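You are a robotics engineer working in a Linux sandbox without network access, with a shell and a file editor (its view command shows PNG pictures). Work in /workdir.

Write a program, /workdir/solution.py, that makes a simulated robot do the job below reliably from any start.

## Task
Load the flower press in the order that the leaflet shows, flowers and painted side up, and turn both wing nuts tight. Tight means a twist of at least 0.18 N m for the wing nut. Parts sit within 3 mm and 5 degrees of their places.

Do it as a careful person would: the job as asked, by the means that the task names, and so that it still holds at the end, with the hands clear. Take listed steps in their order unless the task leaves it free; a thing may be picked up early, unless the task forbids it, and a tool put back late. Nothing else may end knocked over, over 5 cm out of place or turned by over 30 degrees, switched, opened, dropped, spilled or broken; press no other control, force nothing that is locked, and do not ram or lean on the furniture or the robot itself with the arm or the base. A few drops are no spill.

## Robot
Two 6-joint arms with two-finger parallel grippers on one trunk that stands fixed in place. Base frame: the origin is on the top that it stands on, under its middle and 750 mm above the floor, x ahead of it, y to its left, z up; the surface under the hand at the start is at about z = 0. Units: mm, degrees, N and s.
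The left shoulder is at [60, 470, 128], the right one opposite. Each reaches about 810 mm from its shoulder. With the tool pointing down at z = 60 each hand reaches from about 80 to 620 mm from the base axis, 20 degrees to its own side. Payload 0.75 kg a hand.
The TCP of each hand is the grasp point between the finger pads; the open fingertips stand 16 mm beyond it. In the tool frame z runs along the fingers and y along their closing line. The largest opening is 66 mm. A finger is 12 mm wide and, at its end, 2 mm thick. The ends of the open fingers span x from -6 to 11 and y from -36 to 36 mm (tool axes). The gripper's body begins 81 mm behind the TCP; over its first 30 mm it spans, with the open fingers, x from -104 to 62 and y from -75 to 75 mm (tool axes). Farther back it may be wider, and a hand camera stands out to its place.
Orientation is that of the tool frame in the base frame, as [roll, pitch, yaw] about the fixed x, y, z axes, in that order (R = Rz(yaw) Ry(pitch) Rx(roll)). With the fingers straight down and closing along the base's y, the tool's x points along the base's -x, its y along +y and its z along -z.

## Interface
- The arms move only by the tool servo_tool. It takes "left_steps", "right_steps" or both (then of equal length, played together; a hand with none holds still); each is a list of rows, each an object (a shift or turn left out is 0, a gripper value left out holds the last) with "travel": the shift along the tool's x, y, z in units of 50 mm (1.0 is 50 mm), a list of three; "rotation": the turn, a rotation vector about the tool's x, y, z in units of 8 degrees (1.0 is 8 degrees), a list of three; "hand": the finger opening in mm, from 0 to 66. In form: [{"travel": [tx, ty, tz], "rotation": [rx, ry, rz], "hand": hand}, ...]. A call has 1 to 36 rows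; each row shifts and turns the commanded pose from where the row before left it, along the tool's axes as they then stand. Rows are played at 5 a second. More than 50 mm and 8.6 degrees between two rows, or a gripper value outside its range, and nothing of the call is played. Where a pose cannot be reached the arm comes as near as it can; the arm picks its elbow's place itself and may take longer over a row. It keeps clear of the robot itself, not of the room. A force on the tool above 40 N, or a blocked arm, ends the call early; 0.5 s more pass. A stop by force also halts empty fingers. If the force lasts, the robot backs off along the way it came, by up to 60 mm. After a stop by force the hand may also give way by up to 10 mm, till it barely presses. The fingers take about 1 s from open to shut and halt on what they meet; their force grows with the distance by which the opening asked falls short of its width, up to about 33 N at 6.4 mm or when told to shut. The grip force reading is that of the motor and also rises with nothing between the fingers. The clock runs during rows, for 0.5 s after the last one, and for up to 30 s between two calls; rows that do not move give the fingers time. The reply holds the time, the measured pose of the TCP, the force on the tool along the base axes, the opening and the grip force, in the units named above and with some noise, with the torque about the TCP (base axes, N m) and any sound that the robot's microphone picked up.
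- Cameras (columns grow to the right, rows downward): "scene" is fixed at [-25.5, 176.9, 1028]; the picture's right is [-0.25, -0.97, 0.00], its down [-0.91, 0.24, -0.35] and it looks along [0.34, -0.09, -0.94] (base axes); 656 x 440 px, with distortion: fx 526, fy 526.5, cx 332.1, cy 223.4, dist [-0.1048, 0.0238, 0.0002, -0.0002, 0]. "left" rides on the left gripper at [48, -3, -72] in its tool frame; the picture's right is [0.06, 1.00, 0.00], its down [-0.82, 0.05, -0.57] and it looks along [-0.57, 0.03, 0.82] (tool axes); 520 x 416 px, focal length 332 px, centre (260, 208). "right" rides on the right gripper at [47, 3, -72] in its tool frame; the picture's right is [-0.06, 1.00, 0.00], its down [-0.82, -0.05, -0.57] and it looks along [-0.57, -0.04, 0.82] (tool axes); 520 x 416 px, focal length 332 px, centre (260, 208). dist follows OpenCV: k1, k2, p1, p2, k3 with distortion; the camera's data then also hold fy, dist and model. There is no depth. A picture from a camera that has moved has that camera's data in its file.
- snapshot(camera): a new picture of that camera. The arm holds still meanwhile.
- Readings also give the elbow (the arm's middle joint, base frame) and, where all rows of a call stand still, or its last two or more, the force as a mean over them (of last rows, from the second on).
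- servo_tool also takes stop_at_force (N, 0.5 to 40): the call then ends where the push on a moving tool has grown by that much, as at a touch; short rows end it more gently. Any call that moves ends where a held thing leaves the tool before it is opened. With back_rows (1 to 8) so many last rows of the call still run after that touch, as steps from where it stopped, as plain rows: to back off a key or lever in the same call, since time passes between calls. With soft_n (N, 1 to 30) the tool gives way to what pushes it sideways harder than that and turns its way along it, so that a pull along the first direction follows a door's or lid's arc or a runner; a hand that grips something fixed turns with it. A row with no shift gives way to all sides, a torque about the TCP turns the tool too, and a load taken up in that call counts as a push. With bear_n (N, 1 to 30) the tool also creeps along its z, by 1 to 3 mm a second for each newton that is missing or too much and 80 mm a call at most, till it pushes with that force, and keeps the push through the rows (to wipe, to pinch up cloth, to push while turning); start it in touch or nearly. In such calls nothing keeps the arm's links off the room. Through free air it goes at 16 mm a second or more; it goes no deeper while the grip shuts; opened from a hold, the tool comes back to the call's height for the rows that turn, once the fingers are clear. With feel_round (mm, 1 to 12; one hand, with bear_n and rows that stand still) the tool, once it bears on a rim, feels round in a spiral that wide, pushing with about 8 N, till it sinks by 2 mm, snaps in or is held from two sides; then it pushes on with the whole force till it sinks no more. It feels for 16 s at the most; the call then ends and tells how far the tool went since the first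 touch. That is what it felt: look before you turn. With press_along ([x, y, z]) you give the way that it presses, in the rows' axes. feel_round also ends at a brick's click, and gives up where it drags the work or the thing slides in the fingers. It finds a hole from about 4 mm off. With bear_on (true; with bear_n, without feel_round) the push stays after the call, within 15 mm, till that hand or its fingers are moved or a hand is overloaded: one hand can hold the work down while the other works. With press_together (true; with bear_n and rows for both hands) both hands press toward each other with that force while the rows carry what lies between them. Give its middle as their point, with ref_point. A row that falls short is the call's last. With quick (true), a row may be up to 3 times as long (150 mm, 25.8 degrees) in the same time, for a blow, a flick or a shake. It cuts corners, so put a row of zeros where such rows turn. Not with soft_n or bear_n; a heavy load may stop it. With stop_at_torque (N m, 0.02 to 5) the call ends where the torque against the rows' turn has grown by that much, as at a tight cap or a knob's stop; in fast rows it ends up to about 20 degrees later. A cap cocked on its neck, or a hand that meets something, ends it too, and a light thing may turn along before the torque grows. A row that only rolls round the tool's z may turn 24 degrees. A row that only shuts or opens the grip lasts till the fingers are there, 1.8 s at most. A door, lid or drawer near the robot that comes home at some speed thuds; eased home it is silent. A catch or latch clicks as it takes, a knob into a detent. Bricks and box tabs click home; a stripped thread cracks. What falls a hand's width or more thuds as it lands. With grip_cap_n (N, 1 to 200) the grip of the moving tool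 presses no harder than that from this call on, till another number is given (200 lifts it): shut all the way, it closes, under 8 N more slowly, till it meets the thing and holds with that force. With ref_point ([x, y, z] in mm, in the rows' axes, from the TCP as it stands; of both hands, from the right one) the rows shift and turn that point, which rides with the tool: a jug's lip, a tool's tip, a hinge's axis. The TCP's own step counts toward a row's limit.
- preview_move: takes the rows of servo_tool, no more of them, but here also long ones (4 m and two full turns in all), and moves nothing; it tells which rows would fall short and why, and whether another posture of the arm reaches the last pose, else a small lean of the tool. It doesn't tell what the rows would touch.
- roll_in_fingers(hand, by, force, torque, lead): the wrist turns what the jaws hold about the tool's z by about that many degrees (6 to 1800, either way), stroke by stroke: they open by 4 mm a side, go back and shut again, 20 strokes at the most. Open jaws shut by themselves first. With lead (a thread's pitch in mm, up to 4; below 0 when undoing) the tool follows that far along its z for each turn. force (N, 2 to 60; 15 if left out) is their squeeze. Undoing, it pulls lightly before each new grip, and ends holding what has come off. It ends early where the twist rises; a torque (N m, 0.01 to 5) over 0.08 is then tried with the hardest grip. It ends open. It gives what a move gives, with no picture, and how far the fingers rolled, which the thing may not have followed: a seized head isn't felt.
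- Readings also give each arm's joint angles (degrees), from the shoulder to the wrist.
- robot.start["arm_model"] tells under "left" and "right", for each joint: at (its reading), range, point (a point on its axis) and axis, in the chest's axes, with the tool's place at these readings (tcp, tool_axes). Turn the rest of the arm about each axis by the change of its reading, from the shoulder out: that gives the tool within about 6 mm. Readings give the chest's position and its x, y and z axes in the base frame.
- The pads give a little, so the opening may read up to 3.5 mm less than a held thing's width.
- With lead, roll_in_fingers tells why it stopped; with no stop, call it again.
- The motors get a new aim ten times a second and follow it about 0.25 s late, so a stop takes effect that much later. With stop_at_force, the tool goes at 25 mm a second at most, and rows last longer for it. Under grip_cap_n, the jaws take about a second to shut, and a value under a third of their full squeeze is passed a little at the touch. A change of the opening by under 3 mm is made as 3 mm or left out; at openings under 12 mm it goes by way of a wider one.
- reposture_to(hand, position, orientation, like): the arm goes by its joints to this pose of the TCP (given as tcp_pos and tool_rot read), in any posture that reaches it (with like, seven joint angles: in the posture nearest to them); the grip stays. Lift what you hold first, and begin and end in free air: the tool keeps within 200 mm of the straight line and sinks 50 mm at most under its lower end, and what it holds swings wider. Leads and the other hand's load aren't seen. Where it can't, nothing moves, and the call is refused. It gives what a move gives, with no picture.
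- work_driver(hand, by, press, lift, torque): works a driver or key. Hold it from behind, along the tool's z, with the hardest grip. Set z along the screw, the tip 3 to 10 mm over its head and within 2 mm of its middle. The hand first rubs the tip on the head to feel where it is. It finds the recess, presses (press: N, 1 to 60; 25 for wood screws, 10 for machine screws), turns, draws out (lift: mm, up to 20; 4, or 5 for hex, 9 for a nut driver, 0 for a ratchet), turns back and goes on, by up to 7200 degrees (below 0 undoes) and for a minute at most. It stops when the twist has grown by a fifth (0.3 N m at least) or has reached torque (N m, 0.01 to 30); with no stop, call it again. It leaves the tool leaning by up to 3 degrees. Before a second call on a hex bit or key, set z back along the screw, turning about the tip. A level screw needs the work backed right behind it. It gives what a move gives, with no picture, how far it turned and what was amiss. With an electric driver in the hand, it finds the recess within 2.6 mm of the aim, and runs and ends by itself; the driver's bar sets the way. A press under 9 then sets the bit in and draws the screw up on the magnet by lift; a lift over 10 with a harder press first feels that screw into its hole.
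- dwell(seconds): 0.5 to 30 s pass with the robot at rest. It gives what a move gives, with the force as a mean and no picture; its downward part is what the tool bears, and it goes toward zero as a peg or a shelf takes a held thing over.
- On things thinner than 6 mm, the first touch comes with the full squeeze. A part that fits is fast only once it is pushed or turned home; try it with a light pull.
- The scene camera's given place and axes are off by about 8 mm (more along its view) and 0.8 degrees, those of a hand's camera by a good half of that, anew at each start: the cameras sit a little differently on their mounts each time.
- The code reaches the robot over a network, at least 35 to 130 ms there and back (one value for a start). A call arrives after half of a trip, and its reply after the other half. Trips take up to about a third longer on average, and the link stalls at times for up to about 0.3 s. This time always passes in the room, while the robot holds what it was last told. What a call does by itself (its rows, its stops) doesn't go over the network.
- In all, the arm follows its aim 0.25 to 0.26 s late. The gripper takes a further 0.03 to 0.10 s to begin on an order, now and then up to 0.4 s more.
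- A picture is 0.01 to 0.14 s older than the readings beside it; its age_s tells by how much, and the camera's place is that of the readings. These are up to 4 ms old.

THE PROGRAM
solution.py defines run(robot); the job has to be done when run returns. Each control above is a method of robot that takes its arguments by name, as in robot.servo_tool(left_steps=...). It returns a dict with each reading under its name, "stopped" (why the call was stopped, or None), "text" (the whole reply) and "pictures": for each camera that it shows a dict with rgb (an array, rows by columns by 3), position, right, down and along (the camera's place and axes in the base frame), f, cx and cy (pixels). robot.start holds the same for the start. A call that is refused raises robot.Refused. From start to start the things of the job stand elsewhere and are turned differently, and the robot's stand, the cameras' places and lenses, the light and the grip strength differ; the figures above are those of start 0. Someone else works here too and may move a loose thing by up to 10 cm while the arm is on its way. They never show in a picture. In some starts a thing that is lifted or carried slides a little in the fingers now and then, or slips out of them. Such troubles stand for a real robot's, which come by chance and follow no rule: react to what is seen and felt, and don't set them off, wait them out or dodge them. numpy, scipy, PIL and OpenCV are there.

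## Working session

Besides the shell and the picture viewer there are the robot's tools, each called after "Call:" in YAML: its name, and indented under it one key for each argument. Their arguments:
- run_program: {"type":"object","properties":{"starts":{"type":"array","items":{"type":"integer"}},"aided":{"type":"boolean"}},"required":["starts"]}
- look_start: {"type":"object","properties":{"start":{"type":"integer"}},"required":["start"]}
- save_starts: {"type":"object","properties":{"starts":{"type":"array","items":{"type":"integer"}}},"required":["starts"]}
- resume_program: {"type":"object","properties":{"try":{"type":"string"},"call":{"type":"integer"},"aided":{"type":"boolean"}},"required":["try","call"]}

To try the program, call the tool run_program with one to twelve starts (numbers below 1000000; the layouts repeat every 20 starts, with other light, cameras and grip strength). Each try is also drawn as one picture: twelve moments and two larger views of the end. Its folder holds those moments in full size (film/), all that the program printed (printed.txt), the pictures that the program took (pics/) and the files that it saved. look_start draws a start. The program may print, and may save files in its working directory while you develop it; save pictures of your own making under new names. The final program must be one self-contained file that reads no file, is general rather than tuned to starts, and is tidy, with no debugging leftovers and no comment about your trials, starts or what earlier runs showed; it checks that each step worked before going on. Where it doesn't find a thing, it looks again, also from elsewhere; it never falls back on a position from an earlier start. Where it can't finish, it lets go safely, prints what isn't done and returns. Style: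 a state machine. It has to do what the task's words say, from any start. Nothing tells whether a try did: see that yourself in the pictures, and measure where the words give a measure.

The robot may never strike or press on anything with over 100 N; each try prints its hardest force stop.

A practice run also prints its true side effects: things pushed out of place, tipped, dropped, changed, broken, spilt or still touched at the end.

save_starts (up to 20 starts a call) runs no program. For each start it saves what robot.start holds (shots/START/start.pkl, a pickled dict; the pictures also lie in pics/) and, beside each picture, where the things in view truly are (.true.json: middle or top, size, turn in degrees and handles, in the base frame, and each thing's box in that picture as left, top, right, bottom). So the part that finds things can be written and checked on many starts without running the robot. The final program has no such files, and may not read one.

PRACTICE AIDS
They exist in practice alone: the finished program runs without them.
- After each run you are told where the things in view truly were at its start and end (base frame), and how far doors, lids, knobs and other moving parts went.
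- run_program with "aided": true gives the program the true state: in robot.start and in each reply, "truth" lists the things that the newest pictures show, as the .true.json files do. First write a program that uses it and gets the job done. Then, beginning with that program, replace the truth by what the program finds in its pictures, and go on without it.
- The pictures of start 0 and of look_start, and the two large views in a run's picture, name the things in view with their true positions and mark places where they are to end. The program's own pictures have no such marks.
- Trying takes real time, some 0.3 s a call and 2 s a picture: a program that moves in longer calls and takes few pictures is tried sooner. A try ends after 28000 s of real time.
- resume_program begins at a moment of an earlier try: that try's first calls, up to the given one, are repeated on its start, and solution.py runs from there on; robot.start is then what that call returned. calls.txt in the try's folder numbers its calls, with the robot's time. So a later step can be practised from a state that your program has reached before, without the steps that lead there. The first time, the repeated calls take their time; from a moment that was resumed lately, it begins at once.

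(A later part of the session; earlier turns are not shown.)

```bash
cd /workdir && sed -n 120,360p src/b_view.py
```

```text
        half = np.array([PLATE_LENGTH / 2 + 3, PLATE_WIDTH / 2 + 3, 0])
        keep = ~behind_box(eye, points, -half, half + Z * (stack + 1)) | (stack == 0)
        return points[keep], normals[keep], tangents[keep]
    return outline


def finger_outline(opening):
    def outline(eye):
        parts = []
        for s in (1, -1):
            corners = (FINGER + Y * opening / 2) * [1, s, 1]
            for a, b, count, normal in ((0, 1, 14, X), (2, 3, 10, -Y * s), (3, 4, 16, -Y * s)):
                along = np.linspace(0.1, 0.9, count)[:, None]
                parts.append((corners[a] + along * (corners[b] - corners[a]), np.tile(normal, (count, 1)),
                              np.tile(unit(corners[b] - corners[a]), (count, 1))))
        return join(*parts)
    return outline


# ---------------------------------------------------------------- pictures

# Colours as log(red / green) and log(blue / green) against the table, with how far they may stray.
COLOURS = {
    "tan": (0.12, -0.23, 0.1, 0.125), "tray": (-0.2, -0.16, 0.11, 0.11), "pink": (0.09, 0.06, 0.065, 0.07),
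    "blue": (-0.15, 0.08, 0.105, 0.135), "teal": (-0.75, 0.04, 0.5, 0.13), "purple": (0.14, 0.35, 0.16, 0.22),
    "plain": (0.0, 0.0, 0.055, 0.065), "brass": (0.28, -1.2, 0.3, 0.72), "steel": (0.0, 0.06, 0.08, 0.12),
    "leaf": (-0.29, -0.39, 0.17, 0.2), "yolk": (0.04, -0.5, 0.08, 0.38),
}


class Fit:
    """An outline laid onto a picture: its pose, how well the edges agree, and how firmly they fix the pose."""

    def __init__(self, pose, share=0.0, count=0, firmness=None):
        self.pose, self.share, self.count, self.firmness = pose, share, count, firmness

    def good(self, share=0.62, count=40):
        return self.share >= share and self.count >= count


def fit_outline(sights, outline, pose, spread, reaches=(6, 4, 3, 2, 2), prior=None):
    """Refines a pose on the edges of one or more views; it stays within about spread of the prior.

    Each sight is a view and the transform that takes the pose into that view's camera frame.
    """
    prior = pose if prior is None else prior
    x, spread = untwist(inv(prior) @ pose), np.asarray(spread, float)
    for reach in reaches:
        traces, found = [], []
        for view, into in sights:
            points, pixels, across = view.trace(outline, into @ prior @ twist(x))
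            if len(points) < 10:
                return Fit(prior)
            offset, strength = view.edges(pixels, across, reach)
            traces.append((view, into @ prior, points, pixels + offset[:, None] * across, across))
            found = np.r_[found, strength > 1.0]

        def misses(x):
            return np.concatenate([((view.project(apply(start @ twist(x), points)) - targets) * across).sum(1)
                                   for view, start, points, targets, across in traces])

        for _ in range(3):
            weight = found / (1 + (misses(x) / (0.3 * reach)) ** 2) / max(0.7, reach / 4)
            x, normal = gauss_newton(lambda x: np.r_[weight * misses(x), x / spread], x, 1)
    agree = found * (np.abs(misses(x)) < 0.45 * max(2, reaches[-1]))
    return Fit(prior @ twist(x), agree.mean(), agree.sum(), normal - np.diag(spread ** -2.0))


def triangulate(views, outline, pose, spread, reaches):
    """Refines a pose in the base frame on several views at once."""
    return fit_outline([(view, inv(view.camera)) for view in views], outline, pose, spread, reaches)


class View:
    """One picture from a hand's camera, evened out in brightness and colour."""

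    def __init__(self, arm, picture, opening):
        self.arm, self.opening = arm, opening
        self.f = picture["f"]
        self.centre = np.array([picture["cx"], picture["cy"]]) - 0.5
        self.q = arm.chain.inverse(camera_pose(picture) @ inv(arm.nominal_mount), arm.q)
        self.raw = picture["rgb"]
        self.height, self.width = self.raw.shape[:2]
        self.develop()

    def develop(self):
        self.free = self.free_of_fingers()
        rgb = self.raw.astype(np.float32) + 1
        clipped = np.clip((rgb.min(2, keepdims=True) - 235) / 20, 0, 1)
        rgb = rgb / (self.arm.white * (1 - clipped) + clipped).astype(np.float32)
        self.rgb = rgb / np.float32(np.percentile(rgb.max(2)[self.free], 80) / 0.82)
        lab = cv2.cvtColor(np.clip(self.rgb / 1.15, 0, 1), cv2.COLOR_RGB2Lab) * np.float32([0.65, 1.1, 1.1])
        self.lab = cv2.GaussianBlur(lab, (0, 0), 0.7)
        smooth = cv2.GaussianBlur(self.rgb, (0, 0), 0.9) + 0.01
        self.red, self.blue = np.log(smooth[..., 0] / smooth[..., 1]), np.log(smooth[..., 2] / smooth[..., 1])
        self.bright = smooth.max(2)

    @property
    def tool(self):
        return self.arm.true_pose(self.q)

    @property
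    def camera(self):
        return self.tool @ self.arm.mount

    def project(self, points):
        """Pixels of points given in the camera's frame."""
        return points[..., :2] / np.maximum(points[..., 2:], 1.0) * self.f + self.centre

    def pixels(self, points):
        """Pixels of points given in the base frame."""
        return self.project(apply(inv(self.camera), points))

    def on_level(self, pixels, z):
        """Where the rays through these pixels meet the height z."""
        camera = self.camera
        offsets = (np.asarray(pixels, float) - self.centre) / self.f
        rays = np.concatenate([offsets, np.ones_like(offsets[..., :1])], -1) @ camera[:3, :3].T
        return camera[:3, 3] + rays * ((z - camera[2, 3]) / np.minimum(rays[..., 2:], -1e-3))

    def free_of_fingers(self):
        mask = np.zeros((self.height, self.width), np.uint8)
        for s in (1, -1):
            root = FINGER[3] + 1.9 * (FINGER[4] - FINGER[3])
            corners = np.vstack([FINGER[0] + Y * 70, FINGER, root, root + Y * 70]) + Y * self.opening / 2
            pixels = self.project(apply(inv(self.arm.mount), corners * [1, s, 1]))
            cv2.fillPoly(mask, [np.round(pixels).astype(np.int32)], 1)
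        return cv2.dilate(mask, np.ones((7, 7), np.uint8)) == 0

    def sees(self, pixels, border=3):
        col, row = np.round(pixels[..., 0]).astype(int), np.round(pixels[..., 1]).astype(int)
        inside = (col >= border) & (col < self.width - border) & (row >= border) & (row < self.height - border)
        return inside & self.free[np.clip(row, 0, self.height - 1), np.clip(col, 0, self.width - 1)]

    def colour(self, name):
        red, blue, red_range, blue_range = COLOURS[name]
        near = ((self.red - red) / red_range) ** 2 + ((self.blue - blue) / blue_range) ** 2 < 1
        return near & (self.bright > (0.15 if name == "brass" else 0.3)) & self.free

    @staticmethod
    def sample(image, pixels):
        pixels = pixels.astype(np.float32)
        return cv2.remap(image, pixels[..., 0], pixels[..., 1], cv2.INTER_LINEAR, borderMode=cv2.BORDER_REPLICATE)

    def trace(self, outline, pose):
        """The visible points of an outline at this pose in the camera's frame, their pixels and their normals."""
        points, normals, tangents = outline(inv(pose)[:3, 3])
        seen = apply(pose, points)
        pixels = self.project(seen)
        across = unit((self.project(apply(pose, points + 0.1 * tangents)) - pixels)[:, ::-1] * [1, -1])
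        across *= np.sign(((self.project(apply(pose, points + 0.1 * normals)) - pixels) * across).sum(1))[:, None]
        keep = self.sees(pixels) & (seen[:, 2] > 20)
        return points[keep], pixels[keep], across[keep]

    def edges(self, pixels, across, reach):
        """How far the likeliest edge lies along each normal, and its strength."""
        steps = np.arange(-reach - 1, reach + 1.01, 0.5)
        along = across[:, ::-1] * [1, -1]
        line = pixels[:, None] + steps[:, None] * across[:, None]
        profile = sum(self.sample(self.lab, line + k * along[:, None]) for k in (-1, 0, 1)) / 3
        slope = np.linalg.norm(profile[:, 2:] - profile[:, :-2], axis=2)
        steps, inner = steps[2:-2], slope[:, 1:-1]
        peaks = (inner >= slope[:, 2:]) & (inner >= slope[:, :-2]) & self.sees(line[:, 2:-2], 1)
        score = peaks * inner * np.exp(-0.5 * (steps / reach) ** 2)
        rows, best = np.arange(len(pixels)), score.argmax(1)
        a, b, c = slope[rows, best], slope[rows, best + 1], slope[rows, best + 2]
        return steps[best] + np.clip(0.25 * (a - c) / np.minimum(a - 2 * b + c, -1e-6), -0.5, 0.5), score.max(1)

    def slide(self, outline, pose, reach, swing, step=2.0):
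        """Tries shifts and turns of a pose (camera frame) within its own plane for the best-matching edges."""
        points, pixels, across = self.trace(outline, pose)
        if len(points) < 10:
            return pose
        grid = np.arange(-reach, reach + 0.01, step)
        offsets = np.array([(x, y, 0) for x in grid for y in grid])
        best = (-1, pose)
        for angle in np.arange(-swing, swing + 0.01, step):
            tried = self.project(apply(pose, apply(turn(Z, angle), points) + offsets[:, None]))
            span = across * max(1.5, 0.6 * step * self.f / pose[2, 3])
            jump = np.linalg.norm(self.sample(self.lab, tried + span) - self.sample(self.lab, tried - span), axis=2)
            score = (np.minimum(jump, 14) * self.sees(tried)).sum(1)
            if score.max() > best[0]:
                best = (score.max(), pose @ shift(*offsets[score.argmax()]) @ turn(Z, angle))
        return best[1]

    def fit(self, outline, pose, spread, reaches=(6, 4, 3, 2, 2), prior=None):
        """Refines a pose given in the camera's frame."""
        return fit_outline([(self, np.eye(4))], outline, pose, spread, reaches, prior)

    def locate(self, outline, pose, reach=0, swing=0):
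        """Finds a thing that lies level near this pose (base frame)."""
        camera = self.camera
        seen = inv(camera) @ pose
        if reach:
            seen = self.slide(outline, seen, reach, swing)
        doubt = self.arm.doubt
        fit = self.fit(outline, seen, [8, 8, 0.6 * doubt, 0.2 * doubt, 0.2 * doubt, 6],
                       (12, 9, 6, 4, 3, 2, 2) if doubt > 2 else (7, 5, 3, 2, 2))
        fit.seen, fit.pose = fit.pose, camera @ fit.pose
        return fit

    def held(self, kind, held, spread):
        """The fit of a part between the fingers, near this pose in the tool's frame."""
        prior = inv(self.arm.mount) @ held
        if kind in RING_RADIUS:
            self.free = np.ones_like(self.free)
            outline, reaches = ring_outline(kind), (3, 2, 2)
        else:
            outline, reaches = nut_outline if kind == "nut" else plate_outline(kind), (6, 4, 3, 2, 2)
        near = [shift(x) for x in (0, 1.2, -1.2, 2.5, -2.5, 4, -4)]
        near += [shift(x) @ turn(Y, s * spread[4]) for x in (0, 2, -2) for s in (1, -1)]
        fit = max((self.fit(outline, prior @ start, spread, reaches, prior) for start in near), key=lambda fit: fit.count)
        if not fit.good(0.6, 20):
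            slid = itertools.product((-6, -3, 0, 3, 6), (-9, -6, -3, 0, 3, 6, 9), (-20, -10, 0, 10, 20))
            fits = [self.fit(outline, prior @ shift(x, 0, z) @ turn(Y, pitch), spread, reaches) for x, z, pitch in slid]
            fit = max([fit] + [other for other in fits if other.good(0.7, 20)], key=lambda fit: fit.count)
        fit.pose = self.arm.mount @ fit.pose
        return fit

    def patch(self, pose, length, width):
        xs, ys = np.meshgrid(np.arange(-length / 2, length / 2 + 0.1), np.arange(-width / 2, width / 2 + 0.1))
        return self.sample(self.lab, self.pixels(apply(pose, np.dstack([xs, ys, 0 * xs]))))

    def clutter(self, pose, length, width):
        """How much there is to see within a level box."""
        return np.abs(np.gradient(self.patch(pose, length, width), axis=(0, 1))).mean()

    def crowding(self, pose, width):
        """How far from plain and alike the ground is where two fingers would close on a thing of this width."""
        sides = [pose @ shift(0, s * (width / 2 + 6.5)) for s in (1, -1)]
        hues = np.vstack([self.patch(side, 16, 9) for side in sides])[..., 1:]
        return sum(self.clutter(side, 16, 9) for side in sides) + 0.3 * hues.std((0, 1)).sum()

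    def from_above(self, z, scale=2.5, reach=330.0):
        """A grid of points on the level z round the spot looked at, their pixels and which are visible."""
        middle = self.on_level(self.centre - [0, 60], z)
        steps = np.arange(-reach, reach, scale)
        grid = np.dstack([*np.meshgrid(middle[0] + steps, middle[1] + steps), np.full((len(steps),) * 2, z)])
        pixels = self.pixels(grid)
        steep = np.linalg.norm(grid[..., :2] - self.camera[:2, 3], axis=2) < 1.8 * (self.camera[2, 3] - z)
        return grid, pixels, self.sees(pixels) & steep
```

```bash
cd /workdir && cat src/c_arm.py src/d_hand.py
```

```text
# ---------------------------------------------------------------- arms

class Link:
    """The robot, and its latest readings."""

    def __init__(self, robot):
        self.robot, self.reply, self.leaflet = robot, robot.start, None

    def servo(self, **arguments):
        self.reply = self.robot.servo_tool(**arguments)
        return self.reply["stopped"]

    def clear(self, points, margin):
        """Whether all these points keep this far from the leaflet."""
        if self.leaflet is None:
            return True
        x, y, z = np.atleast_2d(apply(inv(self.leaflet), points)).T
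        behind = x > z * np.tan(np.radians(LEAFLET_LEAN)) - margin
        return not (behind & (abs(y) < LEAFLET_WIDTH / 2 + margin) & (z < LEAFLET_HEIGHT + margin)).any()

    def picture(self, side):
        return self.robot.snapshot(camera=side)["pictures"][side]


class Arm:
    """One arm with its camera. It takes true poses and keeps track of the pose last commanded."""

    # The errors: six joint offsets, the sag of shoulder and elbow, the camera's shift and turn on its mount.
    ERROR_SPREAD = np.array([0.7, 1.0, 1.0, 3.0, 3.0, 3.0, 0.5, 0.5, 4.0, 4.0, 8.0, 0.4, 0.4, 0.4])

    def __init__(self, link, side):
        start = link.robot.start
        self.link, self.side, self.sign = link, side, 1 if side == "left" else -1
        self.chain, self.other = Chain(start, side), None
        self.aim, self.q = self.chain.tool.copy(), self.chain.home.copy()
        self.nominal_mount = inv(self.chain.tool) @ camera_pose(start["pictures"][side])
        self.errors, self.doubt = np.zeros(14), 15.0
        self.white = np.ones(3, np.float32)
        self.finger_fit, self.sightings = None, []

    # Where the arm is

    @property
    def mount(self):
        return self.nominal_mount @ twist(self.errors[8:])

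    def levers(self, q):
        """How much farther out than usual the wrist stands from the shoulder and from the elbow."""
        points = self.chain.forward(q)[2]
        return np.linalg.norm(points[4, :2] - points[[1, 2], :2], axis=1) / 330 - 1

    def joint_errors(self, q):
        return self.errors[:6] + np.r_[0, self.errors[6:8] * self.levers(q), 0, 0, 0]

    def true_pose(self, q):
        return self.chain.pose(q + self.joint_errors(q))

    def solve(self, pose, near=None):
        """The joint readings at which the tool truly has this pose; None if out of reach."""
        q = self.chain.inverse(pose, near)
        return None if q is None else q - self.joint_errors(q - self.errors[:6])

    def reaches(self, pose, margin=3.0):
        return self.link.clear(apply(pose, HAND_POINTS), 12) and self.chain.margin(self.solve(pose)) > margin

    @property
    def pose(self):
        return self.true_pose(self.q)

    @property
    def opening(self):
        return self.link.reply[self.side + "_gripper_width"]

    @property
    def upthrust(self):
        return self.link.reply[self.side + "_wrist_force"][2]

    def outward(self, position):
        """The heading from the shoulder to a place: the wrist's roll is at its middle there."""
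        way = np.asarray(position)[:2] - self.chain.shoulder[:2]
        return np.degrees(np.arctan2(way[1], way[0]))

    @property
    def command(self):
        """The joint readings that the last command would lead to if the joints had no friction."""
        command = self.chain.inverse(self.aim, self.q)
        return self.q if command is None else command

    @property
    def friction(self):
        return FRICTION + SHOULDER * 0.62 * max(-0.2, self.levers(self.q)[0])

    def trim(self, lead, share=1.0):
        """Takes the sag out of the record of the command, knowing how far it must now be leading the joints."""
        command = self.command
        self.aim = self.chain.pose(command + share * (self.q + lead - command))

    # Moving

    def rows(self, poses, step, swing):
        rows = []
        for pose in poses:
            way, about = pose[:3, 3] - self.aim[:3, 3], rotvec(inv(self.aim) @ pose)
            count = int(max(1, np.ceil(np.linalg.norm(way) / step), np.ceil(np.linalg.norm(about) / swing)))
            for _ in range(count):
                travel = self.aim[:3, :3].T @ way / count
                rows.append({"travel": (travel / 50).tolist(), "rotation": (about / count / 8).tolist()})
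                self.aim = self.aim @ frame(rot(about / count), travel)
        return rows

    def play(self, rows, **options):
        """Plays rows; returns why they were stopped, or None."""
        stopped = None
        while rows and not stopped:
            stopped = self.link.servo(**{self.side + "_steps": rows[:36]}, **options)
            rows = rows[36:]
        for arm in (self, self.other):
            read = read_pose(self.link.reply, arm.side)
            arm.q = arm.chain.inverse(read, np.array(self.link.reply[arm.side + "_joint angles"])[Chain.MOVING])
            if stopped:
                arm.aim = read
        return stopped

    def follow(self, joints, step=48.0, swing=8.4, rest=0, hand=None, **options):
        """Commands these joint readings in turn."""
        rows = self.rows([self.chain.pose(q) for q in joints], step, swing) + [{} for _ in range(rest)]
        if hand is not None:
            rows[0]["hand"] = hand
        return self.play(rows, **options)

    def line(self, start, pose, step):
        """Joint readings along a straight line from the readings start to a true pose."""
        goal = self.solve(pose)
        if self.chain.margin(goal) < 0:
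            raise Trouble(f"the {self.side} hand cannot reach {np.round(pose[:3, 3])}")
        a, b = self.chain.pose(start), self.chain.pose(goal)
        count = int(max(1, np.ceil(np.linalg.norm(b[:3, 3] - a[:3, 3]) / step), np.ceil(np.abs(goal - start).max() / 9),
                        np.ceil(np.linalg.norm(rotvec(inv(a) @ b)) / 7.5)))
        path = []
        for t in np.arange(1, count + 1) / count:
            between = start + t * (goal - start)
            q = self.chain.inverse(frame(self.chain.pose(between)[:3, :3], a[:3, 3] + t * (b - a)[:3, 3]), between)
            path.append(between if self.chain.margin(q) < 0 else q)
        return path

    def path(self, poses, step):
        path = [self.q]
        for pose in poses:
            path += self.line(path[-1], pose, step)
        return path[1:]

    def move(self, *poses, step=35.0, **options):
        return self.follow(self.path(poses, step), **options)

    def raised(self, pose, height):
        """A pose lifted to this height, and drawn toward the shoulder as far as the reach requires."""
        pose = shift(z=height - pose[2, 3]) @ pose
        inward = unit((self.chain.shoulder - pose[:3, 3]) * [1, 1, 0])
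        return next((shift(*inward * way) @ pose for way in range(0, 120, 8)
                     if self.reaches(shift(*inward * way) @ pose)), pose)

    def travel(self, pose, height=TRAVEL_Z, step=35.0, **options):
        """Goes through free air to a pose, by way of a height that clears the bolts and round the leaflet."""
        ways = [self.raised(end, height) for end in (self.pose, pose) if end[2, 3] < height - 15]
        if not all(self.link.clear(apply(self.true_pose(q), HAND_POINTS), 10) for q in self.path(ways + [pose], 35)):
            start, end = (self.raised(end, max(height, end[2, 3])) for end in (self.pose, pose))
            ways = [start, *(shift(min(0, 410 - way[0, 3])) @ way for way in (start, end)), end]
        path, lead = self.path(ways + [pose], step), self.command - self.q
        changes = np.diff([self.command, *path], axis=0)
        if self.follow(path, **options):
            raise Trouble(f"the {self.side} arm was stopped on its way")
        for change in changes:
            lead = np.clip(lead + change, -self.friction, self.friction)
        self.trim(lead, 0.75)

    def hover(self, pose, within, lever=0.0, rounds=4):
        """Brings the arm to rest at a pose in free air with a dying quiver, which takes the friction out.

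        It goes on till the miss, in the tool's axes, is small against within (x, y, z); a degree of yaw counts
        as lever millimetres.
        """
        path, goal = self.line(self.q, pose, 20.0), self.solve(pose)
        shaking = [goal + size * QUIVER for size in np.linspace(3.2, 1.0, 12) * (-1) ** np.arange(12)] + [goal]
        for count in range(rounds):
            if self.follow(shaking if count else path + shaking, rest=1):
                raise Trouble(f"the {self.side} arm was stopped while lining up")
            self.trim(0, 1 / (count + 1.35))
            miss = untwist(inv(pose) @ self.pose)
            if np.linalg.norm(miss[:3] / within) + lever * abs(miss[5]) / within[1] < 1:
                break

    def down(self, q):
        """The turn of the shoulder alone that lowers the tool by a millimetre; the other joints stay put in it."""
        return -SHOULDER / self.chain.jacobian(q)[1][2, 1]

    def sink(self, way, rows=3, shakes=0.0):
        """Lowers the tool by the shoulder; shakes of the other joints let a held part find its way sideways."""
        start = self.command
        change = SHOULDER * (self.q + np.sign(way) * self.friction - start) + way * self.down(self.q)
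        self.follow([*(start + np.outer(np.arange(1, rows + 1) / rows, change) + shakes), start + change])

    def ease(self):
        """Takes the drive off the shoulder, so that the tool neither creeps on nor presses."""
        self.follow([np.where(SHOULDER, self.q, self.command)])

    def approach(self, height):
        """Sinks through free air to about this height, and learns from that how hard the shoulder goes."""
        top = self.pose[2, 3]
        for _ in range(3):
            self.sink(max(3.0, self.pose[2, 3] - height))
            if self.upthrust > 9:
                break
            self.trim(np.where(SHOULDER, self.friction, self.command - self.q))
            if self.pose[2, 3] < min(top - 1.5, height + 3):
                break

    def over(self, pose, height):
        """The pose from which the tool sinks by this height into the given one."""
        goal = self.solve(pose)
        if goal is None:
            raise Trouble(f"the {self.side} hand cannot reach {np.round(pose[:3, 3])}")
        return self.true_pose(goal - height * self.down(goal))

    def touch_down(self, pose, rise, within):
        """Lines up this far above a pose and lowers the tool into it, or onto what is in the way."""
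        self.hover(self.over(pose, rise), within)
        self.approach(pose[2, 3] + 4)
        for more in (0.0, 2.0, 4.0):
            left = (self.pose - pose)[2, 3]
            if left > 0.7 and self.upthrust < 13:
                self.sink(min(left + more, 7), rows=1)
        self.ease()

    def roll(self, angle, step=22.5):
        """Rows that turn the tool about its own axis; a positive angle does a nut up."""
        count = max(1, int(np.ceil(abs(angle) / step)))
        self.aim = self.aim @ turn(Z, angle)
        return [{"rotation": [0, 0, angle / count / 8]} for _ in range(count)]

    def grip(self, opening, force=200):
        self.play([{"hand": float(opening)}, {}, {}], grip_cap_n=force)
        return self.opening

    # Seeing

    def look(self):
        return View(self, self.link.picture(self.side), self.opening)

    def gaze(self, spot, yaw, distance, pitch=25.0, lead=0.2):
        """The tool pose from which the camera sees a spot, lead (radians) above the picture's middle."""
        pose = pointing_down((0, 0, 0), yaw, pitch)
        return shift(*(np.asarray(spot) - apply(pose @ self.mount, unit(Z - lead * Y) * distance))) @ pose

    def measure_fingers(self, view):
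        """Finds the camera's place on its mount, and its white, from open fingers over the bare table."""
        grey = cv2.GaussianBlur(view.raw.max(2).astype(np.float32), (0, 0), 1.0)
        light = np.percentile(grey, 75)
        view.free = np.ones_like(view.free)
        view.lab = np.dstack([np.minimum(grey / light, 0.7) * 60, 0 * grey, 0 * grey]).astype(np.float32)
        outline, best = finger_outline(view.opening), (-np.inf, None)
        grid = np.arange(-13, 13.1, 0.7)
        offsets = np.array([(x, y, 0) for x in grid for y in grid])
        for depth in range(-26, 27, 2):
            pose = shift(z=depth) @ inv(self.nominal_mount)
            points, _, across = view.trace(outline, pose)
            tried = view.project(apply(pose, points) + offsets[:, None])
            rise = view.sample(view.lab, tried + 3 * across) - view.sample(view.lab, tried - 3 * across)
            score = rise[..., 0].sum(1)
            best = max(best, (score.max(), shift(*offsets[score.argmax()]) @ pose), key=lambda entry: entry[0])
        fit = view.fit(outline, best[1], [9, 9, 9, 0.4, 0.4, 0.4])
        if not fit.good(0.7):
            return False
        self.finger_fit = fit
        self.errors[8:] = untwist(inv(self.nominal_mount) @ inv(fit.pose))
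        pixels = view.raw[view.free_of_fingers() & (grey > 0.75 * light)].astype(np.float32) + 1
        ratios = pixels / pixels[:, 1:2]
        plain = (abs(np.log(ratios[:, 0])) < 0.13) & (abs(np.log(ratios[:, 2])) < 0.14)
        unclipped = plain & (pixels.max(1) < 254)
        self.white = np.median(ratios[unclipped if unclipped.sum() > 3000 else plain], 0)
        return True

    def note(self, view, name, z, fit):
        """Keeps a sighting of a thing that lies level at height z, for calibrate()."""
        slack = np.linalg.inv(fit.firmness + 1e-4 * np.eye(6)) + np.diag([0.15] * 3 + [0.05] * 3) ** 2
        self.sightings.append((view.q, name, z, fit.seen, np.linalg.cholesky(np.linalg.inv(slack)).T))

    def calibrate(self):
        """Fits the arm's errors to all sightings; returns the things' poses and the typical misfit."""
        places = {}
        for q, name, z, seen, _ in self.sightings:
            pose = self.true_pose(q) @ self.mount @ seen
            places.setdefault(name, flat(*pose[:2, 3], z, heading(pose)))
        names = list(places)
        finger_weight = np.linalg.cholesky(np.linalg.inv(
            np.linalg.inv(self.finger_fit.firmness + 1e-4 * np.eye(6)) + np.diag([0.4] * 3 + [0.3] * 3) ** 2)).T

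        def placed(x):
            return {name: places[name] @ flat(*x[14 + 3 * i:16 + 3 * i], 0, x[16 + 3 * i]) for i, name in enumerate(names)}

        def misfits(x):
            self.errors, poses, cameras, out = x[:14], placed(x), {}, []
            mount = self.mount
            for q, name, _, seen, weight in self.sightings:
                if id(q) not in cameras:
                    cameras[id(q)] = self.true_pose(q) @ mount
                error = untwist(inv(cameras[id(q)] @ seen) @ poses[name])
                if abs(error[5]) > 90 or np.abs(error[3:]).max() > 90:
                    error = untwist(inv(cameras[id(q)] @ seen) @ poses[name] @ turn(Z, 180))
                out.append(weight @ error)
            return np.array(out)

        def residuals(x):
            body = (misfits(x) * trust[:, None]).ravel()
            fingers = finger_weight @ untwist(inv(self.finger_fit.pose) @ inv(self.mount))
            return np.r_[body, fingers, (x[:14] - usual) / self.ERROR_SPREAD, x[14:] / 100]

        usual = np.r_[self.errors[0], np.zeros(13)]
        x, trust = np.r_[self.errors, np.zeros(3 * len(names))], np.ones(len(self.sightings))
        for _ in range(5):
            x, _ = gauss_newton(residuals, x, 1)
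            sizes = np.linalg.norm(misfits(x), axis=1)
            trust = 1 / np.sqrt(1 + (sizes / max(4.0, 1.5 * np.median(sizes))) ** 2)
        return placed(x), np.median(sizes)



# ---------------------------------------------------------------- what a hand knows

class Hand(Arm):
    """An arm, what it holds, and the poses of the plates as its own camera has found them."""

    def __init__(self, link, side, kinds):
        super().__init__(link, side)
        self.kinds, self.things, self.glints, self.vain_sweeps = kinds, {}, [], 0
        self.hearsay, self.taken_from, self.width = np.eye(4), None, 0.0

    def stand_by(self):
        """Goes to the pose beside the work place from which this hand watches while the other one works."""
        pose = pointing_down((WORK_X, self.sign * 205, 200), -self.sign * 90)
        if np.abs(untwist(inv(pose) @ self.pose)).max() > 15:
            self.travel(pose, hand=OPEN, rest=2)

    def take(self, name, width, force=200):
        """Closes the fingers on a thing of this width."""
        if not -5.5 < self.grip(0, force) - width < 3.5:
            raise Trouble(f"the {name} was missed")
        self.taken_from, self.width = self.pose, width

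    @property
    def holds(self):
        """Whether the thing last taken is still between the fingers."""
        return self.taken_from is not None and self.opening > max(self.width - 7, 7)

    def let_go(self, opening):
        self.taken_from = None
        self.grip(opening)

    def back_out(self, height=TRAVEL_Z):
        """Draws the hand back along its fingers up to this height."""
        pose = self.pose
        for way in np.arange(min(120.0, (pose[2, 3] - height) / min(pose[2, 2], -0.5)), 8, -12):
            if self.chain.margin(self.solve(pose @ shift(z=-way))) > 0:
                self.move(pose @ shift(z=-way), step=20)
                return

    def empty(self):
        """Puts what the hand holds back where it came from, and lifts the hand clear."""
        place, self.taken_from = self.taken_from if self.holds else None, None
        if place is not None:
            self.back_out()
            self.travel(shift(z=25) @ place)
            self.touch_down(place, 15, (2, 2, 5))
            self.glints.insert(0, place[:3, 3] * [1, 1, 0] + 8 * Z)
        self.grip(min(OPEN, self.opening + 16) if self.opening > 1.5 else 0)
        self.back_out()

    def find_fingers(self):
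        for x, y in ((150, 170), (110, 200), (130, 140), (180, 120)):
            self.travel(pointing_down((x, self.sign * y, 130), 0, 20), hand=OPEN, rest=2)
            if self.measure_fingers(self.look()):
                return
        raise Trouble(f"the {self.side} camera does not see its fingers")

    def view_from(self, spot, yaw, distance, pitch=20.0, lean=0.0):
        """Looks at a spot, more aslant than asked if the reach requires it; None if even that fails."""
        spot = np.asarray(spot, float)
        for less in range(0, 41, 5):
            pose = self.gaze(spot, yaw, distance, pitch - less)
            pose = shift(*spot) @ turn(rot(Z * yaw) @ X, lean) @ shift(*-spot) @ pose
            if self.reaches(pose, 8):
                self.travel(pose, hand=OPEN, rest=2)
                return self.look()
        return None

    def sweep(self, spots, distance=300.0, pitch=15.0):
        """Views of these spots, which are given for the left side, and then of the rest of this hand's side."""
        rest = ((330, 130), (170, 200), (470, 250), (470, 420), (230, 450), (350, 560), (420, 0), (200, 0))
        for x, y in (*spots, *rest):
            spot = (x, self.sign * y, 12)
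            view = self.view_from(spot, self.outward(spot) + (0, 50, -50)[self.vain_sweeps % 3], distance, pitch)
            if view:
                yield view
        self.vain_sweeps += 1

    def take_stock(self, view, search):
        """Notes the plates on the tray in a view, and calibrates the arm on them."""
        if search:
            found = [(kind, fit) for kind in self.kinds for fit in view.plates(kind) if fit.pose[0, 3] < 520]
        else:
            found = [(kind, view.locate(plate_outline(kind), pose, 8, 4)) for (kind, _), pose in self.things.items()
                     if view.share(view.free, pose, PLATE_LENGTH, PLATE_WIDTH)[1] > 0.6]
        for kind, fit in found:
            if fit.good(0.7, 50):
                name = next((name for name, pose in self.things.items() if name[0] == kind
                             and apart(pose, fit.pose) < 35), (kind, len(self.sightings)))
                self.note(view, name, RAIL_TOP + THICKNESS[kind], fit)
        if self.sightings:
            self.things = self.calibrate()[0]
            self.doubt = max(1.0, 15 / len({id(sighting[0]) for sighting in self.sightings}) ** 1.5)

    def survey(self):
        """Finds the plates on this hand's tray, and measures the arm's errors on them."""
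        self.errors, self.doubt, self.sightings, self.things = np.zeros(14), 15.0, [], {}
        self.find_fingers()
        tray = np.array([340.0, self.sign * 275, 15])
        views = [(0, 340, 25, 0), (-60, 290, 20, 8), (60, 290, 20, -8), (120, 250, 5, 8), (0, 250, 0, 0), (-120, 250, 5, -8)]
        for count, (swing, distance, pitch, lean) in enumerate(views):
            view = self.view_from(tray, self.outward(tray) + swing, distance, pitch, lean)
            if view:
                self.take_stock(view, search=count < 3 or not self.things)
        if not self.things:
            raise Trouble(f"the {self.side} hand finds no plates")

    def swivelled(self, angle):
        """The move that a turn of the whole arm about its first joint gives to all it has seen."""
        foot = self.chain.points[0]
        return shift(*foot) @ turn(self.chain.axes[0], angle) @ shift(*-foot)
```

```bash
cd /workdir && cat src/e_job.py src/f_plates.py
```

```text
# ---------------------------------------------------------------- the work

def trailing(base, end, targets, steps=12):
    """The ways (x, y, heading) that the base takes when one bolt is dragged straight to each of the targets."""
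    lever = end * HOLE_X
    bolt = apply(base, X * lever)[:2]
    step, yaw, path = (targets - bolt) / steps, np.full(len(targets), np.radians(heading(base))), []
    for count in range(1, steps + 1):
        yaw = yaw + (np.cos(yaw) * step[:, 1] - np.sin(yaw) * step[:, 0]) * lever / (BASE_GYRATION ** 2 + lever ** 2)
        path.append(np.c_[bolt + count * step - lever * np.c_[np.cos(yaw), np.sin(yaw)], np.degrees(yaw)])


class Bench:
    """Both hands, the press, and the skills that the states are made of."""

    def __init__(self, robot):
        self.link = Link(robot)
        self.left = Hand(self.link, "left", ["card"])
        self.right = Hand(self.link, "right", ["lavender", "fern", "daisy", "board"])
        self.hands = [self.left, self.right]
        self.left.other, self.right.other = self.right, self.left
        self.base = self.home = self.lane = None
        self.stack, self.covered = 0.0, [0.0, 0.0]
        self.turned = {1: 0.0, -1: 0.0}

    def use(self, hand):
        """Clears the middle of the table for this hand."""
        hand.other.stand_by()
        return hand

    # The base

    def base_in(self, view, search=True):
        """Finds the base in a view and keeps its pose; returns the fit, or None."""
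        outline, fit = base_outline(self.stack, self.covered), None
        if view and self.base is not None:
            fit = view.locate(outline, self.base, 10, 6)
        if view and not (fit and fit.good(0.66)):
            fit = view.base(self.stack, self.covered) if search else None
        if fit:
            self.base = levelled(fit.pose, BASE_TOP, 0.0 if self.base is None else heading(self.base))
        return fit

    def find_base(self, hand):
        self.use(hand)
        spots = [(315, 0, 0), (315, -70, 30), (315, 70, -30), (230, 0, -50), (400, 0, 0)]
        for x, y, swing in ([] if self.base is None else [(*self.base[:2, 3], 0)]) + spots:
            if self.base_in(hand.view_from((x, y, 15), hand.outward((x, y)) + swing, 310)):
                return self.base
        raise Trouble("the base is not to be seen")

    def align_arms(self, seen):
        """Turns each arm's picture of the table about its first joint till both agree on the base."""
        def residuals(angles):
            a, b = (hand.swivelled(angle) @ pose for hand, angle, pose in zip(self.hands, angles, seen))
            return np.r_[(a - b)[:2, 3], wrap(heading(a) - heading(b), 180) / 0.3, angles / 2]

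        for hand, angle, pose in zip(self.hands, gauss_newton(residuals, np.zeros(2), 2)[0], seen):
            hand.errors[0] += angle
            hand.things = {name: hand.swivelled(angle) @ place for name, place in hand.things.items()}
            self.base = levelled(hand.swivelled(angle) @ pose, BASE_TOP, heading(self.base))

    def plan_drag(self):
        """The hand, the bolt and the base's way that bring it nearest to the work place, clear of the trays."""
        grid, plans = np.arange(-120, 121, 4.0), []
        for hand, end in itertools.product(self.hands, (1, -1)):
            bolt, shoulder = apply(self.base, X * end * HOLE_X)[:2], hand.chain.shoulder[:2]
            if np.linalg.norm(bolt - shoulder) < 565:
                targets = bolt + np.array([(x, y) for x in grid for y in grid])
                path = trailing(self.base, end, targets[np.linalg.norm(targets - shoulder, axis=1) < 560])
                x, y, yaw = path.transpose(2, 0, 1)
                half = BASE_LENGTH / 2 * abs(np.sin(np.radians(yaw))) + BASE_WIDTH / 2 * abs(np.cos(np.radians(yaw)))
                over = np.maximum(y + half - self.lane[0], self.lane[1] - y + half).clip(0) + (WORK_X - 40 - x).clip(0)
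                skew = wrap(yaw[-1], 180)
                cost = ((x[-1] - WORK_X) ** 2 + y[-1] ** 2 + (1.7 * skew) ** 2 + (y[-1] + HOLE_X * np.radians(skew)) ** 2
                        + (20 * (over - over[0].min()).clip(0).max(0)) ** 2 + 0.01 * np.linalg.norm(bolt - shoulder))
                plans.append((cost.min(), hand, end, path[:, cost.argmin()]))
        if not plans:
            raise Trouble("the base is out of reach")
        return min(plans, key=lambda plan: plan[0])[1:]

    def base_near(self, pose, distance, angle):
        return apart(self.base, pose) < distance and abs(wrap(heading(self.base) - heading(pose), 180)) < angle

    def bolt(self, end, height=0.0):
        """The pose of the far (1) or the near (-1) bolt at this height over the base's top."""
        return levelled(self.base, BASE_TOP + height, 0) @ shift(end * HOLE_X)

    def drag_base(self):
        """Drags the base by a bolt toward the work place."""
        hand, end, path = self.plan_drag()
        self.use(hand)
        bolt = apply(self.base, [end * HOLE_X, 0, self.stack + TIP_Z + 6])
        grasp = pointing_down(bolt, hand.outward(bolt)) @ shift(-TIP_X)
        hand.travel(grasp, step=25, hand=40.0)
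        if hand.grip(0) > 2:
            self.home = self.base if self.home is None else self.home
            hand.move(*(flat(x, y, BASE_TOP, yaw) @ inv(self.base) @ grasp for x, y, yaw in path), step=12)
            self.base = flat(*path[-1, :2], BASE_TOP, path[-1, 2])
        hand.grip(40)
        hand.travel(shift(z=TRAVEL_Z - hand.pose[2, 3]) @ hand.pose, hand=OPEN)
        self.find_base(hand)

    def slide_press(self, goal):
        """Takes the loaded press by its board, turns it and slides it to a pose."""
        hand = min(self.hands, key=lambda hand: max(apart(end, shift(*hand.chain.shoulder)) for end in (goal, self.base)))
        self.find_base(hand)
        self.home = self.base if self.home is None else self.home
        swing, middle = wrap(heading(goal) - heading(self.base)), self.base[:3, 3]
        yaw = heading(levelled(self.base, 0, hand.outward(middle) - swing / 2))
        grasp = pointing_down(middle + Z * (self.stack - THICKNESS["board"] + 1 + TIP_Z), yaw) @ shift(-TIP_X)
        hand.travel(shift(z=50) @ grasp, hand=OPEN)
        hand.touch_down(grasp, 20, (4, 2, 5))
        if abs(hand.grip(0) - PLATE_WIDTH + 1.5) > 3.5:
            raise Trouble("the press was missed")
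        held = inv(self.base) @ shift(z=3) @ grasp
        hand.move(self.base @ turn(Z, swing) @ held, goal @ held, step=12, rest=2)
        self.base = levelled(hand.pose @ inv(held), BASE_TOP, heading(goal))
        hand.grip(OPEN)
        hand.back_out()
        self.find_base(hand)

    def study_base(self):
        """Calibrates both arms on the base, and learns how to turn the watcher's sight of it into the worker's."""
        near, aside = {}, {}
        for hand in self.hands:
            self.use(hand)
            name, middle, yaw = ("base", len(hand.sightings)), self.base[:3, 3], wrap(heading(self.base), 180)
            views = [hand.view_from(middle, yaw - hand.sign * swing, 240, 15) for swing in (180, 90)]
            for back in (100, 60):
                hand.travel(pointing_down((middle[0] - back, middle[1], TRAVEL_Z), yaw), rest=3)
                views.append(hand.look())
            hand.stand_by()
            views.append(hand.look())
            hand.doubt = 3.0
            fits = [self.base_in(view, search=False) for view in views]
            if not all(fits[2:]):
                raise Trouble("the base is not where it was")
            for view, fit in zip(views, fits):
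                if fit:
                    hand.note(view, name, BASE_TOP, fit)
            hand.calibrate()
            hand.doubt = 1.0
            near[hand], aside[hand] = views[2:4], views[4]
        self.align_arms([self.sight(near[hand]) for hand in self.hands])
        for hand in self.hands:
            hand.hearsay = self.sight(near[hand]) @ inv(self.sight([aside[hand.other]]))

    def sight(self, views):
        """The base's pose as a mean over views that show it."""
        poses = [self.base for view in views if self.base_in(view, search=False)]
        if not poses:
            raise Trouble("the base is not where it was")
        return flat(*np.mean([pose[:3, 3] for pose in poses], 0), heading(poses[0]) + np.mean(
            [wrap(heading(pose) - heading(poses[0])) for pose in poses]))

    def watch(self, hand):
        """The base's pose for a working hand, as the other hand sees it; its x axis points away from the robot."""
        return levelled(hand.hearsay @ self.sight([hand.other.look()]), BASE_TOP, 0)

    # Onto the bolts

    def place(self, kind, end):
        """The pose that a part is to have on top of what the press holds so far."""
        return self.bolt(end, self.stack + self.covered[end < 0] + THICKNESS[kind])

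    def in_fingers(self, hand, kind, held, spread):
        """The pose in the tool's frame of a part that was last seen held in this pose."""
        if not hand.holds:
            raise Trouble(f"the {kind} has slipped out")
        fit = hand.look().held(kind, held, spread)
        self.hook("grasp", hand, round(fit.share, 2), fit.count, fit.pose[:3, 3], hand.opening)
        if not fit.good(0.5, 20):
            raise Trouble(f"the {kind} sits askew in the fingers")
        return fit.pose

    def thread(self, hand, kind, held, end=0):
        """Brings a held part down over the bolt at one end (1 or -1), or a plate over both (0)."""
        height = BOLT_TOP + THICKNESS[kind]
        holes = [0 * X] if end else [X * HOLE_X, -X * HOLE_X]
        spread = (0.7, 0.7, 4, 0.7, 3, 0.1) if end else (3, 0.7, 4, 0.5, 3, 0.7)
        shakes, bias = STIR if end else TREMBLE, 1.0 if kind == "washer" else 0.5
        hand.travel(self.bolt(end, height + 22 - BASE_TOP) @ inv(frame(UPSIDE_DOWN, held[:3, 3])), height=110, rest=2)
        for x, y in ((0, 0), (0, 0), (1.2, 0), (-1.2, 0), (0, 1), (0, -1), (2.2, 0), (-2.2, 0)):
            held = self.in_fingers(hand, kind, held, spread)
            about = rotvec(frame(UPSIDE_DOWN) @ held)
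            level = frame(UPSIDE_DOWN @ rot(about * [0, 0.7 * (abs(about[1]) > 6), 1]), held[:3, 3])
            on_tips = self.watch(hand) @ shift(end * HOLE_X + bias + x, y, height - BASE_TOP) @ inv(level)
            hand.hover(hand.over(on_tips, 11), (1.0, 1.0, 5), 0 if end else 1.2, rounds=6)
            self.hook("hover", hand, on_tips, held)
            hand.approach(on_tips[2, 3] + 4)
            self.hook("near", hand, (on_tips - hand.pose)[2, 3])
            for push in (5, 7, 9):
                left = (hand.pose - on_tips)[2, 3]
                stalled = kind == "washer" and push > 5 and left > -2.4
                if left > (-5 if end else -8) and hand.holds and not stalled:
                    hand.sink(max(0, left) + push, len(shakes), shakes)
                    self.hook("sunk", hand, (on_tips - hand.pose)[2, 3], hand.link.reply[hand.side + "_wrist_force"])
            if not hand.holds:
                raise Trouble(f"the {kind} has slipped out")
            spread = (2, 0.7, 4, 0.7, 12, 0.1) if end else (3, 0.7, 4, 3, 3, 0.7)
            fit = hand.look().held(kind, held, spread)
            sunk = height - apply(hand.pose @ fit.pose, holes)[:, 2]
            self.hook("end", hand, on_tips, sunk, fit)
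            if fit.good(0.55, 20) and 3.5 < sunk.min() < (11 if kind == "nut" else 30):
                return on_tips
            hand.sink(min(0, (hand.pose - on_tips)[2, 3]) - 16)
        raise Trouble(f"the {kind} does not go onto the bolts")

    def release(self, hand, on_tips, end):
        """Lowers a part along the bolts till it nears its place or the fingertips near the stack, lets go and rises."""
        top = BASE_TOP + self.stack
        way = min(BOLT_TOP - top - self.covered[end < 0] - 1, on_tips[2, 3] - TIP_Z - top + (-1 if end else 1))
        low = shift(z=-way) @ on_tips
        hand.move(low, step=8)
        hand.let_go(36 if end else OPEN)
        hand.move(shift(z=TRAVEL_Z - low[2, 3]) @ low, rest=2)

    def push_home(self, hand, kind, end):
        """Presses a part that hangs on the bolts down, with the fingertips astride the bolt or in the plate's middle."""
        top = self.place(kind, end)
        pose = pointing_down(top[:3, 3] + Z * (1 + TIP_Z), heading(top)) @ shift(-TIP_X)
        above = shift(z=BOLT_TOP + 14 + TIP_Z - pose[2, 3]) @ pose
        hand.travel(above, hand=13.0)
        hand.hover(above, (1.5, 1.2, 4))
        hand.move(pose, step=5)
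        hand.sink(5)
        hand.back_out()

    def in_place(self, hand, kind, end):
        """Whether a plate or a ring is seen to lie in its place."""
        for distance, swing in ((0, 0), (220, 0), (240, -60)):
            pose = self.place(kind, end)
            if not distance:
                view = hand.look()
            elif end:
                view = hand.view_from(pose[:3, 3], swing * hand.sign, distance - 90, 25)
            else:
                view = hand.view_from(pose[:3, 3], (swing - 30) * hand.sign, distance)
            self.base_in(view, search=False)
            if view and (view.shows_ring if end else view.shows_plate)(kind, self.place(kind, end)):
                return True
        return False

    # Plates

    def is_loose(self, kind, pose):
        """Whether a plate in this pose is neither part of the stack nor a picture on the leaflet."""
        place = self.place(kind, 0)
        return self.link.clear(pose[:3, 3], 0) and (apart(pose, place) > 12 or (pose - place)[2, 3] > 10
                                                    or abs(wrap(heading(pose) - heading(place), 180)) > 12)

    def loose_plates(self, hand, kind):
        """Rough poses of loose plates of this kind: first those seen before, then what a new search finds."""
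        for name in sorted((name for name in hand.things if name[0] == kind), key=lambda name: hand.things[name][0, 3]):
            yield hand.things.pop(name)
        for view in hand.sweep([(340, 290)], 330):
            yield from (fit.pose for fit in view.plates(kind, leaning=True) if self.is_loose(kind, fit.pose))

    def plate_grasp(self, kind, plate):
        """Where a plate lies, the tool pose that takes it by its long edges, and whether that is on the tray's rails."""
        if tilt(plate) < 2 and abs(plate[2, 3] - THICKNESS[kind] - RAIL_TOP) < 3:
            plate = levelled(plate, RAIL_TOP + THICKNESS[kind], heading(plate))
            return plate, plate @ frame(UPSIDE_DOWN, (TIP_X, 0, TRAY_FLOOR + TIP_Z - plate[2, 3])), True
        return plate, above_floor(plate @ frame(UPSIDE_DOWN, (TIP_X, 0, TIP_Z - THICKNESS[kind] - 3)), 58, -1.0), False

    def pick_plate(self, hand, kind):
        """Takes a plate by its long edges; returns its pose in the tool's frame, or None if the hand finds none."""
        for rough in self.loose_plates(hand, kind):
            rough = rough @ turn(Z, 180 * (abs(wrap(heading(rough) - hand.outward(rough[:3, 3]) + hand.sign * 70)) > 90))
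            view = hand.view_from(rough[:3, 3], heading(rough), 200)
            if view is None:
                continue
            fit = view.locate(plate_outline(kind), rough, 8, 6)
            if not fit.good(0.85):
                fit = max(fit, view.leaning_plate(kind, rough), key=lambda fit: fit.count)
            self.hook("plate", hand, fit, rough, view, kind)
            plate, grasp, on_rails = self.plate_grasp(kind, fit.pose)
            if not (fit.good(0.7) and view.plate_kind(plate) == kind and self.is_loose(kind, plate)
                    and hand.reaches(shift(z=30) @ grasp)):
                continue
            if kind != "card" and view.clutter(fit.pose, 100, 24) < 0.5:
                raise Trouble(f"the {kind} lies face down")
            hand.travel(shift(z=30) @ grasp, height=0 if on_rails else TRAVEL_Z, step=25, rest=1)
            fit = hand.look().locate(plate_outline(kind), plate)
            self.hook("close", hand, fit, plate)
            if not fit.good(0.55) or apart(fit.pose, plate) > 6:
                continue
            if on_rails:
                hand.hover(shift(z=1) @ grasp, (3, 2, 2), 1.0, rounds=3)
            else:
                hand.touch_down(grasp, 12, (3, 2, 5))
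            held = inv(hand.pose) @ plate
            hand.take(kind, PLATE_WIDTH, 20)
            hand.move(hand.raised(grasp, TRAVEL_Z))
            return frame(UPSIDE_DOWN, held[:3, 3] * [1, 0, 1])
        return None

    # Spacers and washers

    def on_stack(self, point):
        """Whether a point lies over the plates of the press."""
        x, y, _ = abs(apply(inv(self.base), point))
        return x < PLATE_LENGTH / 2 and y < PLATE_WIDTH / 2

    def loose_rings(self, view, kind):
        """Rough places of the spacers or washers in a view that are not on a bolt, the clearest first."""
        fits = [fit for z, room in ((15, 40), (BASE_TOP + self.stack + THICKNESS[kind], 15)) for fit in view.rings(kind, z)
                if fit.good(0.55, 25) and self.on_stack(fit.pose[:3, 3]) == (z > 15)
                and min(apart(fit.pose, self.bolt(end)) for end in (1, -1)) > room]
        return [fit.pose[:3, 3] for fit in sorted(fits, key=lambda fit: -fit.share)]

    def find_ring(self, hand, kind):
        """The pose of a loose spacer or washer, measured from two sides, and a view of it from above."""
        for view in hand.sweep([(320, 410), (450, 400), (320, 280)], 270, 20):
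            for spot in self.loose_rings(view, kind):
                views = [hand.view_from(spot, hand.outward(spot), 170, pitch) for pitch in (-5, 20)]
                near = [rough.pose[:3, 3] for lower in (0, 10) if all(views) for rough in views[1].rings(kind, spot[2] - lower)]
                fits = [triangulate(views, ring_outline(kind), shift(*place), (5, 5, 5, 1, 1, 0.1), (9, 6, 4, 3, 3))
                        for place in near if np.linalg.norm((place - spot)[:2]) < 15]
                fit = max(fits, key=lambda fit: fit.count, default=Fit(None))
                self.hook("ring", hand, fit, views, kind)
                if fit.good(0.75, 70):
                    return shift(*fit.pose[:3, 3]), views[1]
        return None, None

    def pick_ring(self, hand, kind):
        """Takes a spacer or a washer; returns its pose in the tool's frame, or None if the hand finds none."""
        ring, view = self.find_ring(hand, kind)
        if ring is None:
            return None
        radius, outward = RING_RADIUS[kind], hand.outward(ring[:3, 3])
        swing = min(range(-90, 91, 15),
                    key=lambda swing: abs(swing) / 250 + view.crowding(ring @ flat(0, 0, -5, outward + swing), 2 * radius))
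        floor = max(ring[2, 3] - (13 if kind == "spacer" else 8 if TRAY_RIM - 1 < ring[2, 3] < 25 else 2.5), -1.0)
        grasp = pointing_down((*ring[:2, 3], floor + TIP_Z), outward + swing) @ shift(-TIP_X)
        hand.travel(shift(z=30) @ grasp, height=grasp[2, 3] + 50, step=25, hand=2 * radius + 16)
        hand.touch_down(grasp, 21, (1.5, 2, 5))
        held = inv(hand.pose) @ ring
        hand.take(kind, 2 * radius)
        self.hook("gripped", hand, swing, held, hand.opening)
        hand.move(shift(z=25) @ grasp, step=10)
        return frame(UPSIDE_DOWN, held[:3, 3] * [1, 0, 1])
```

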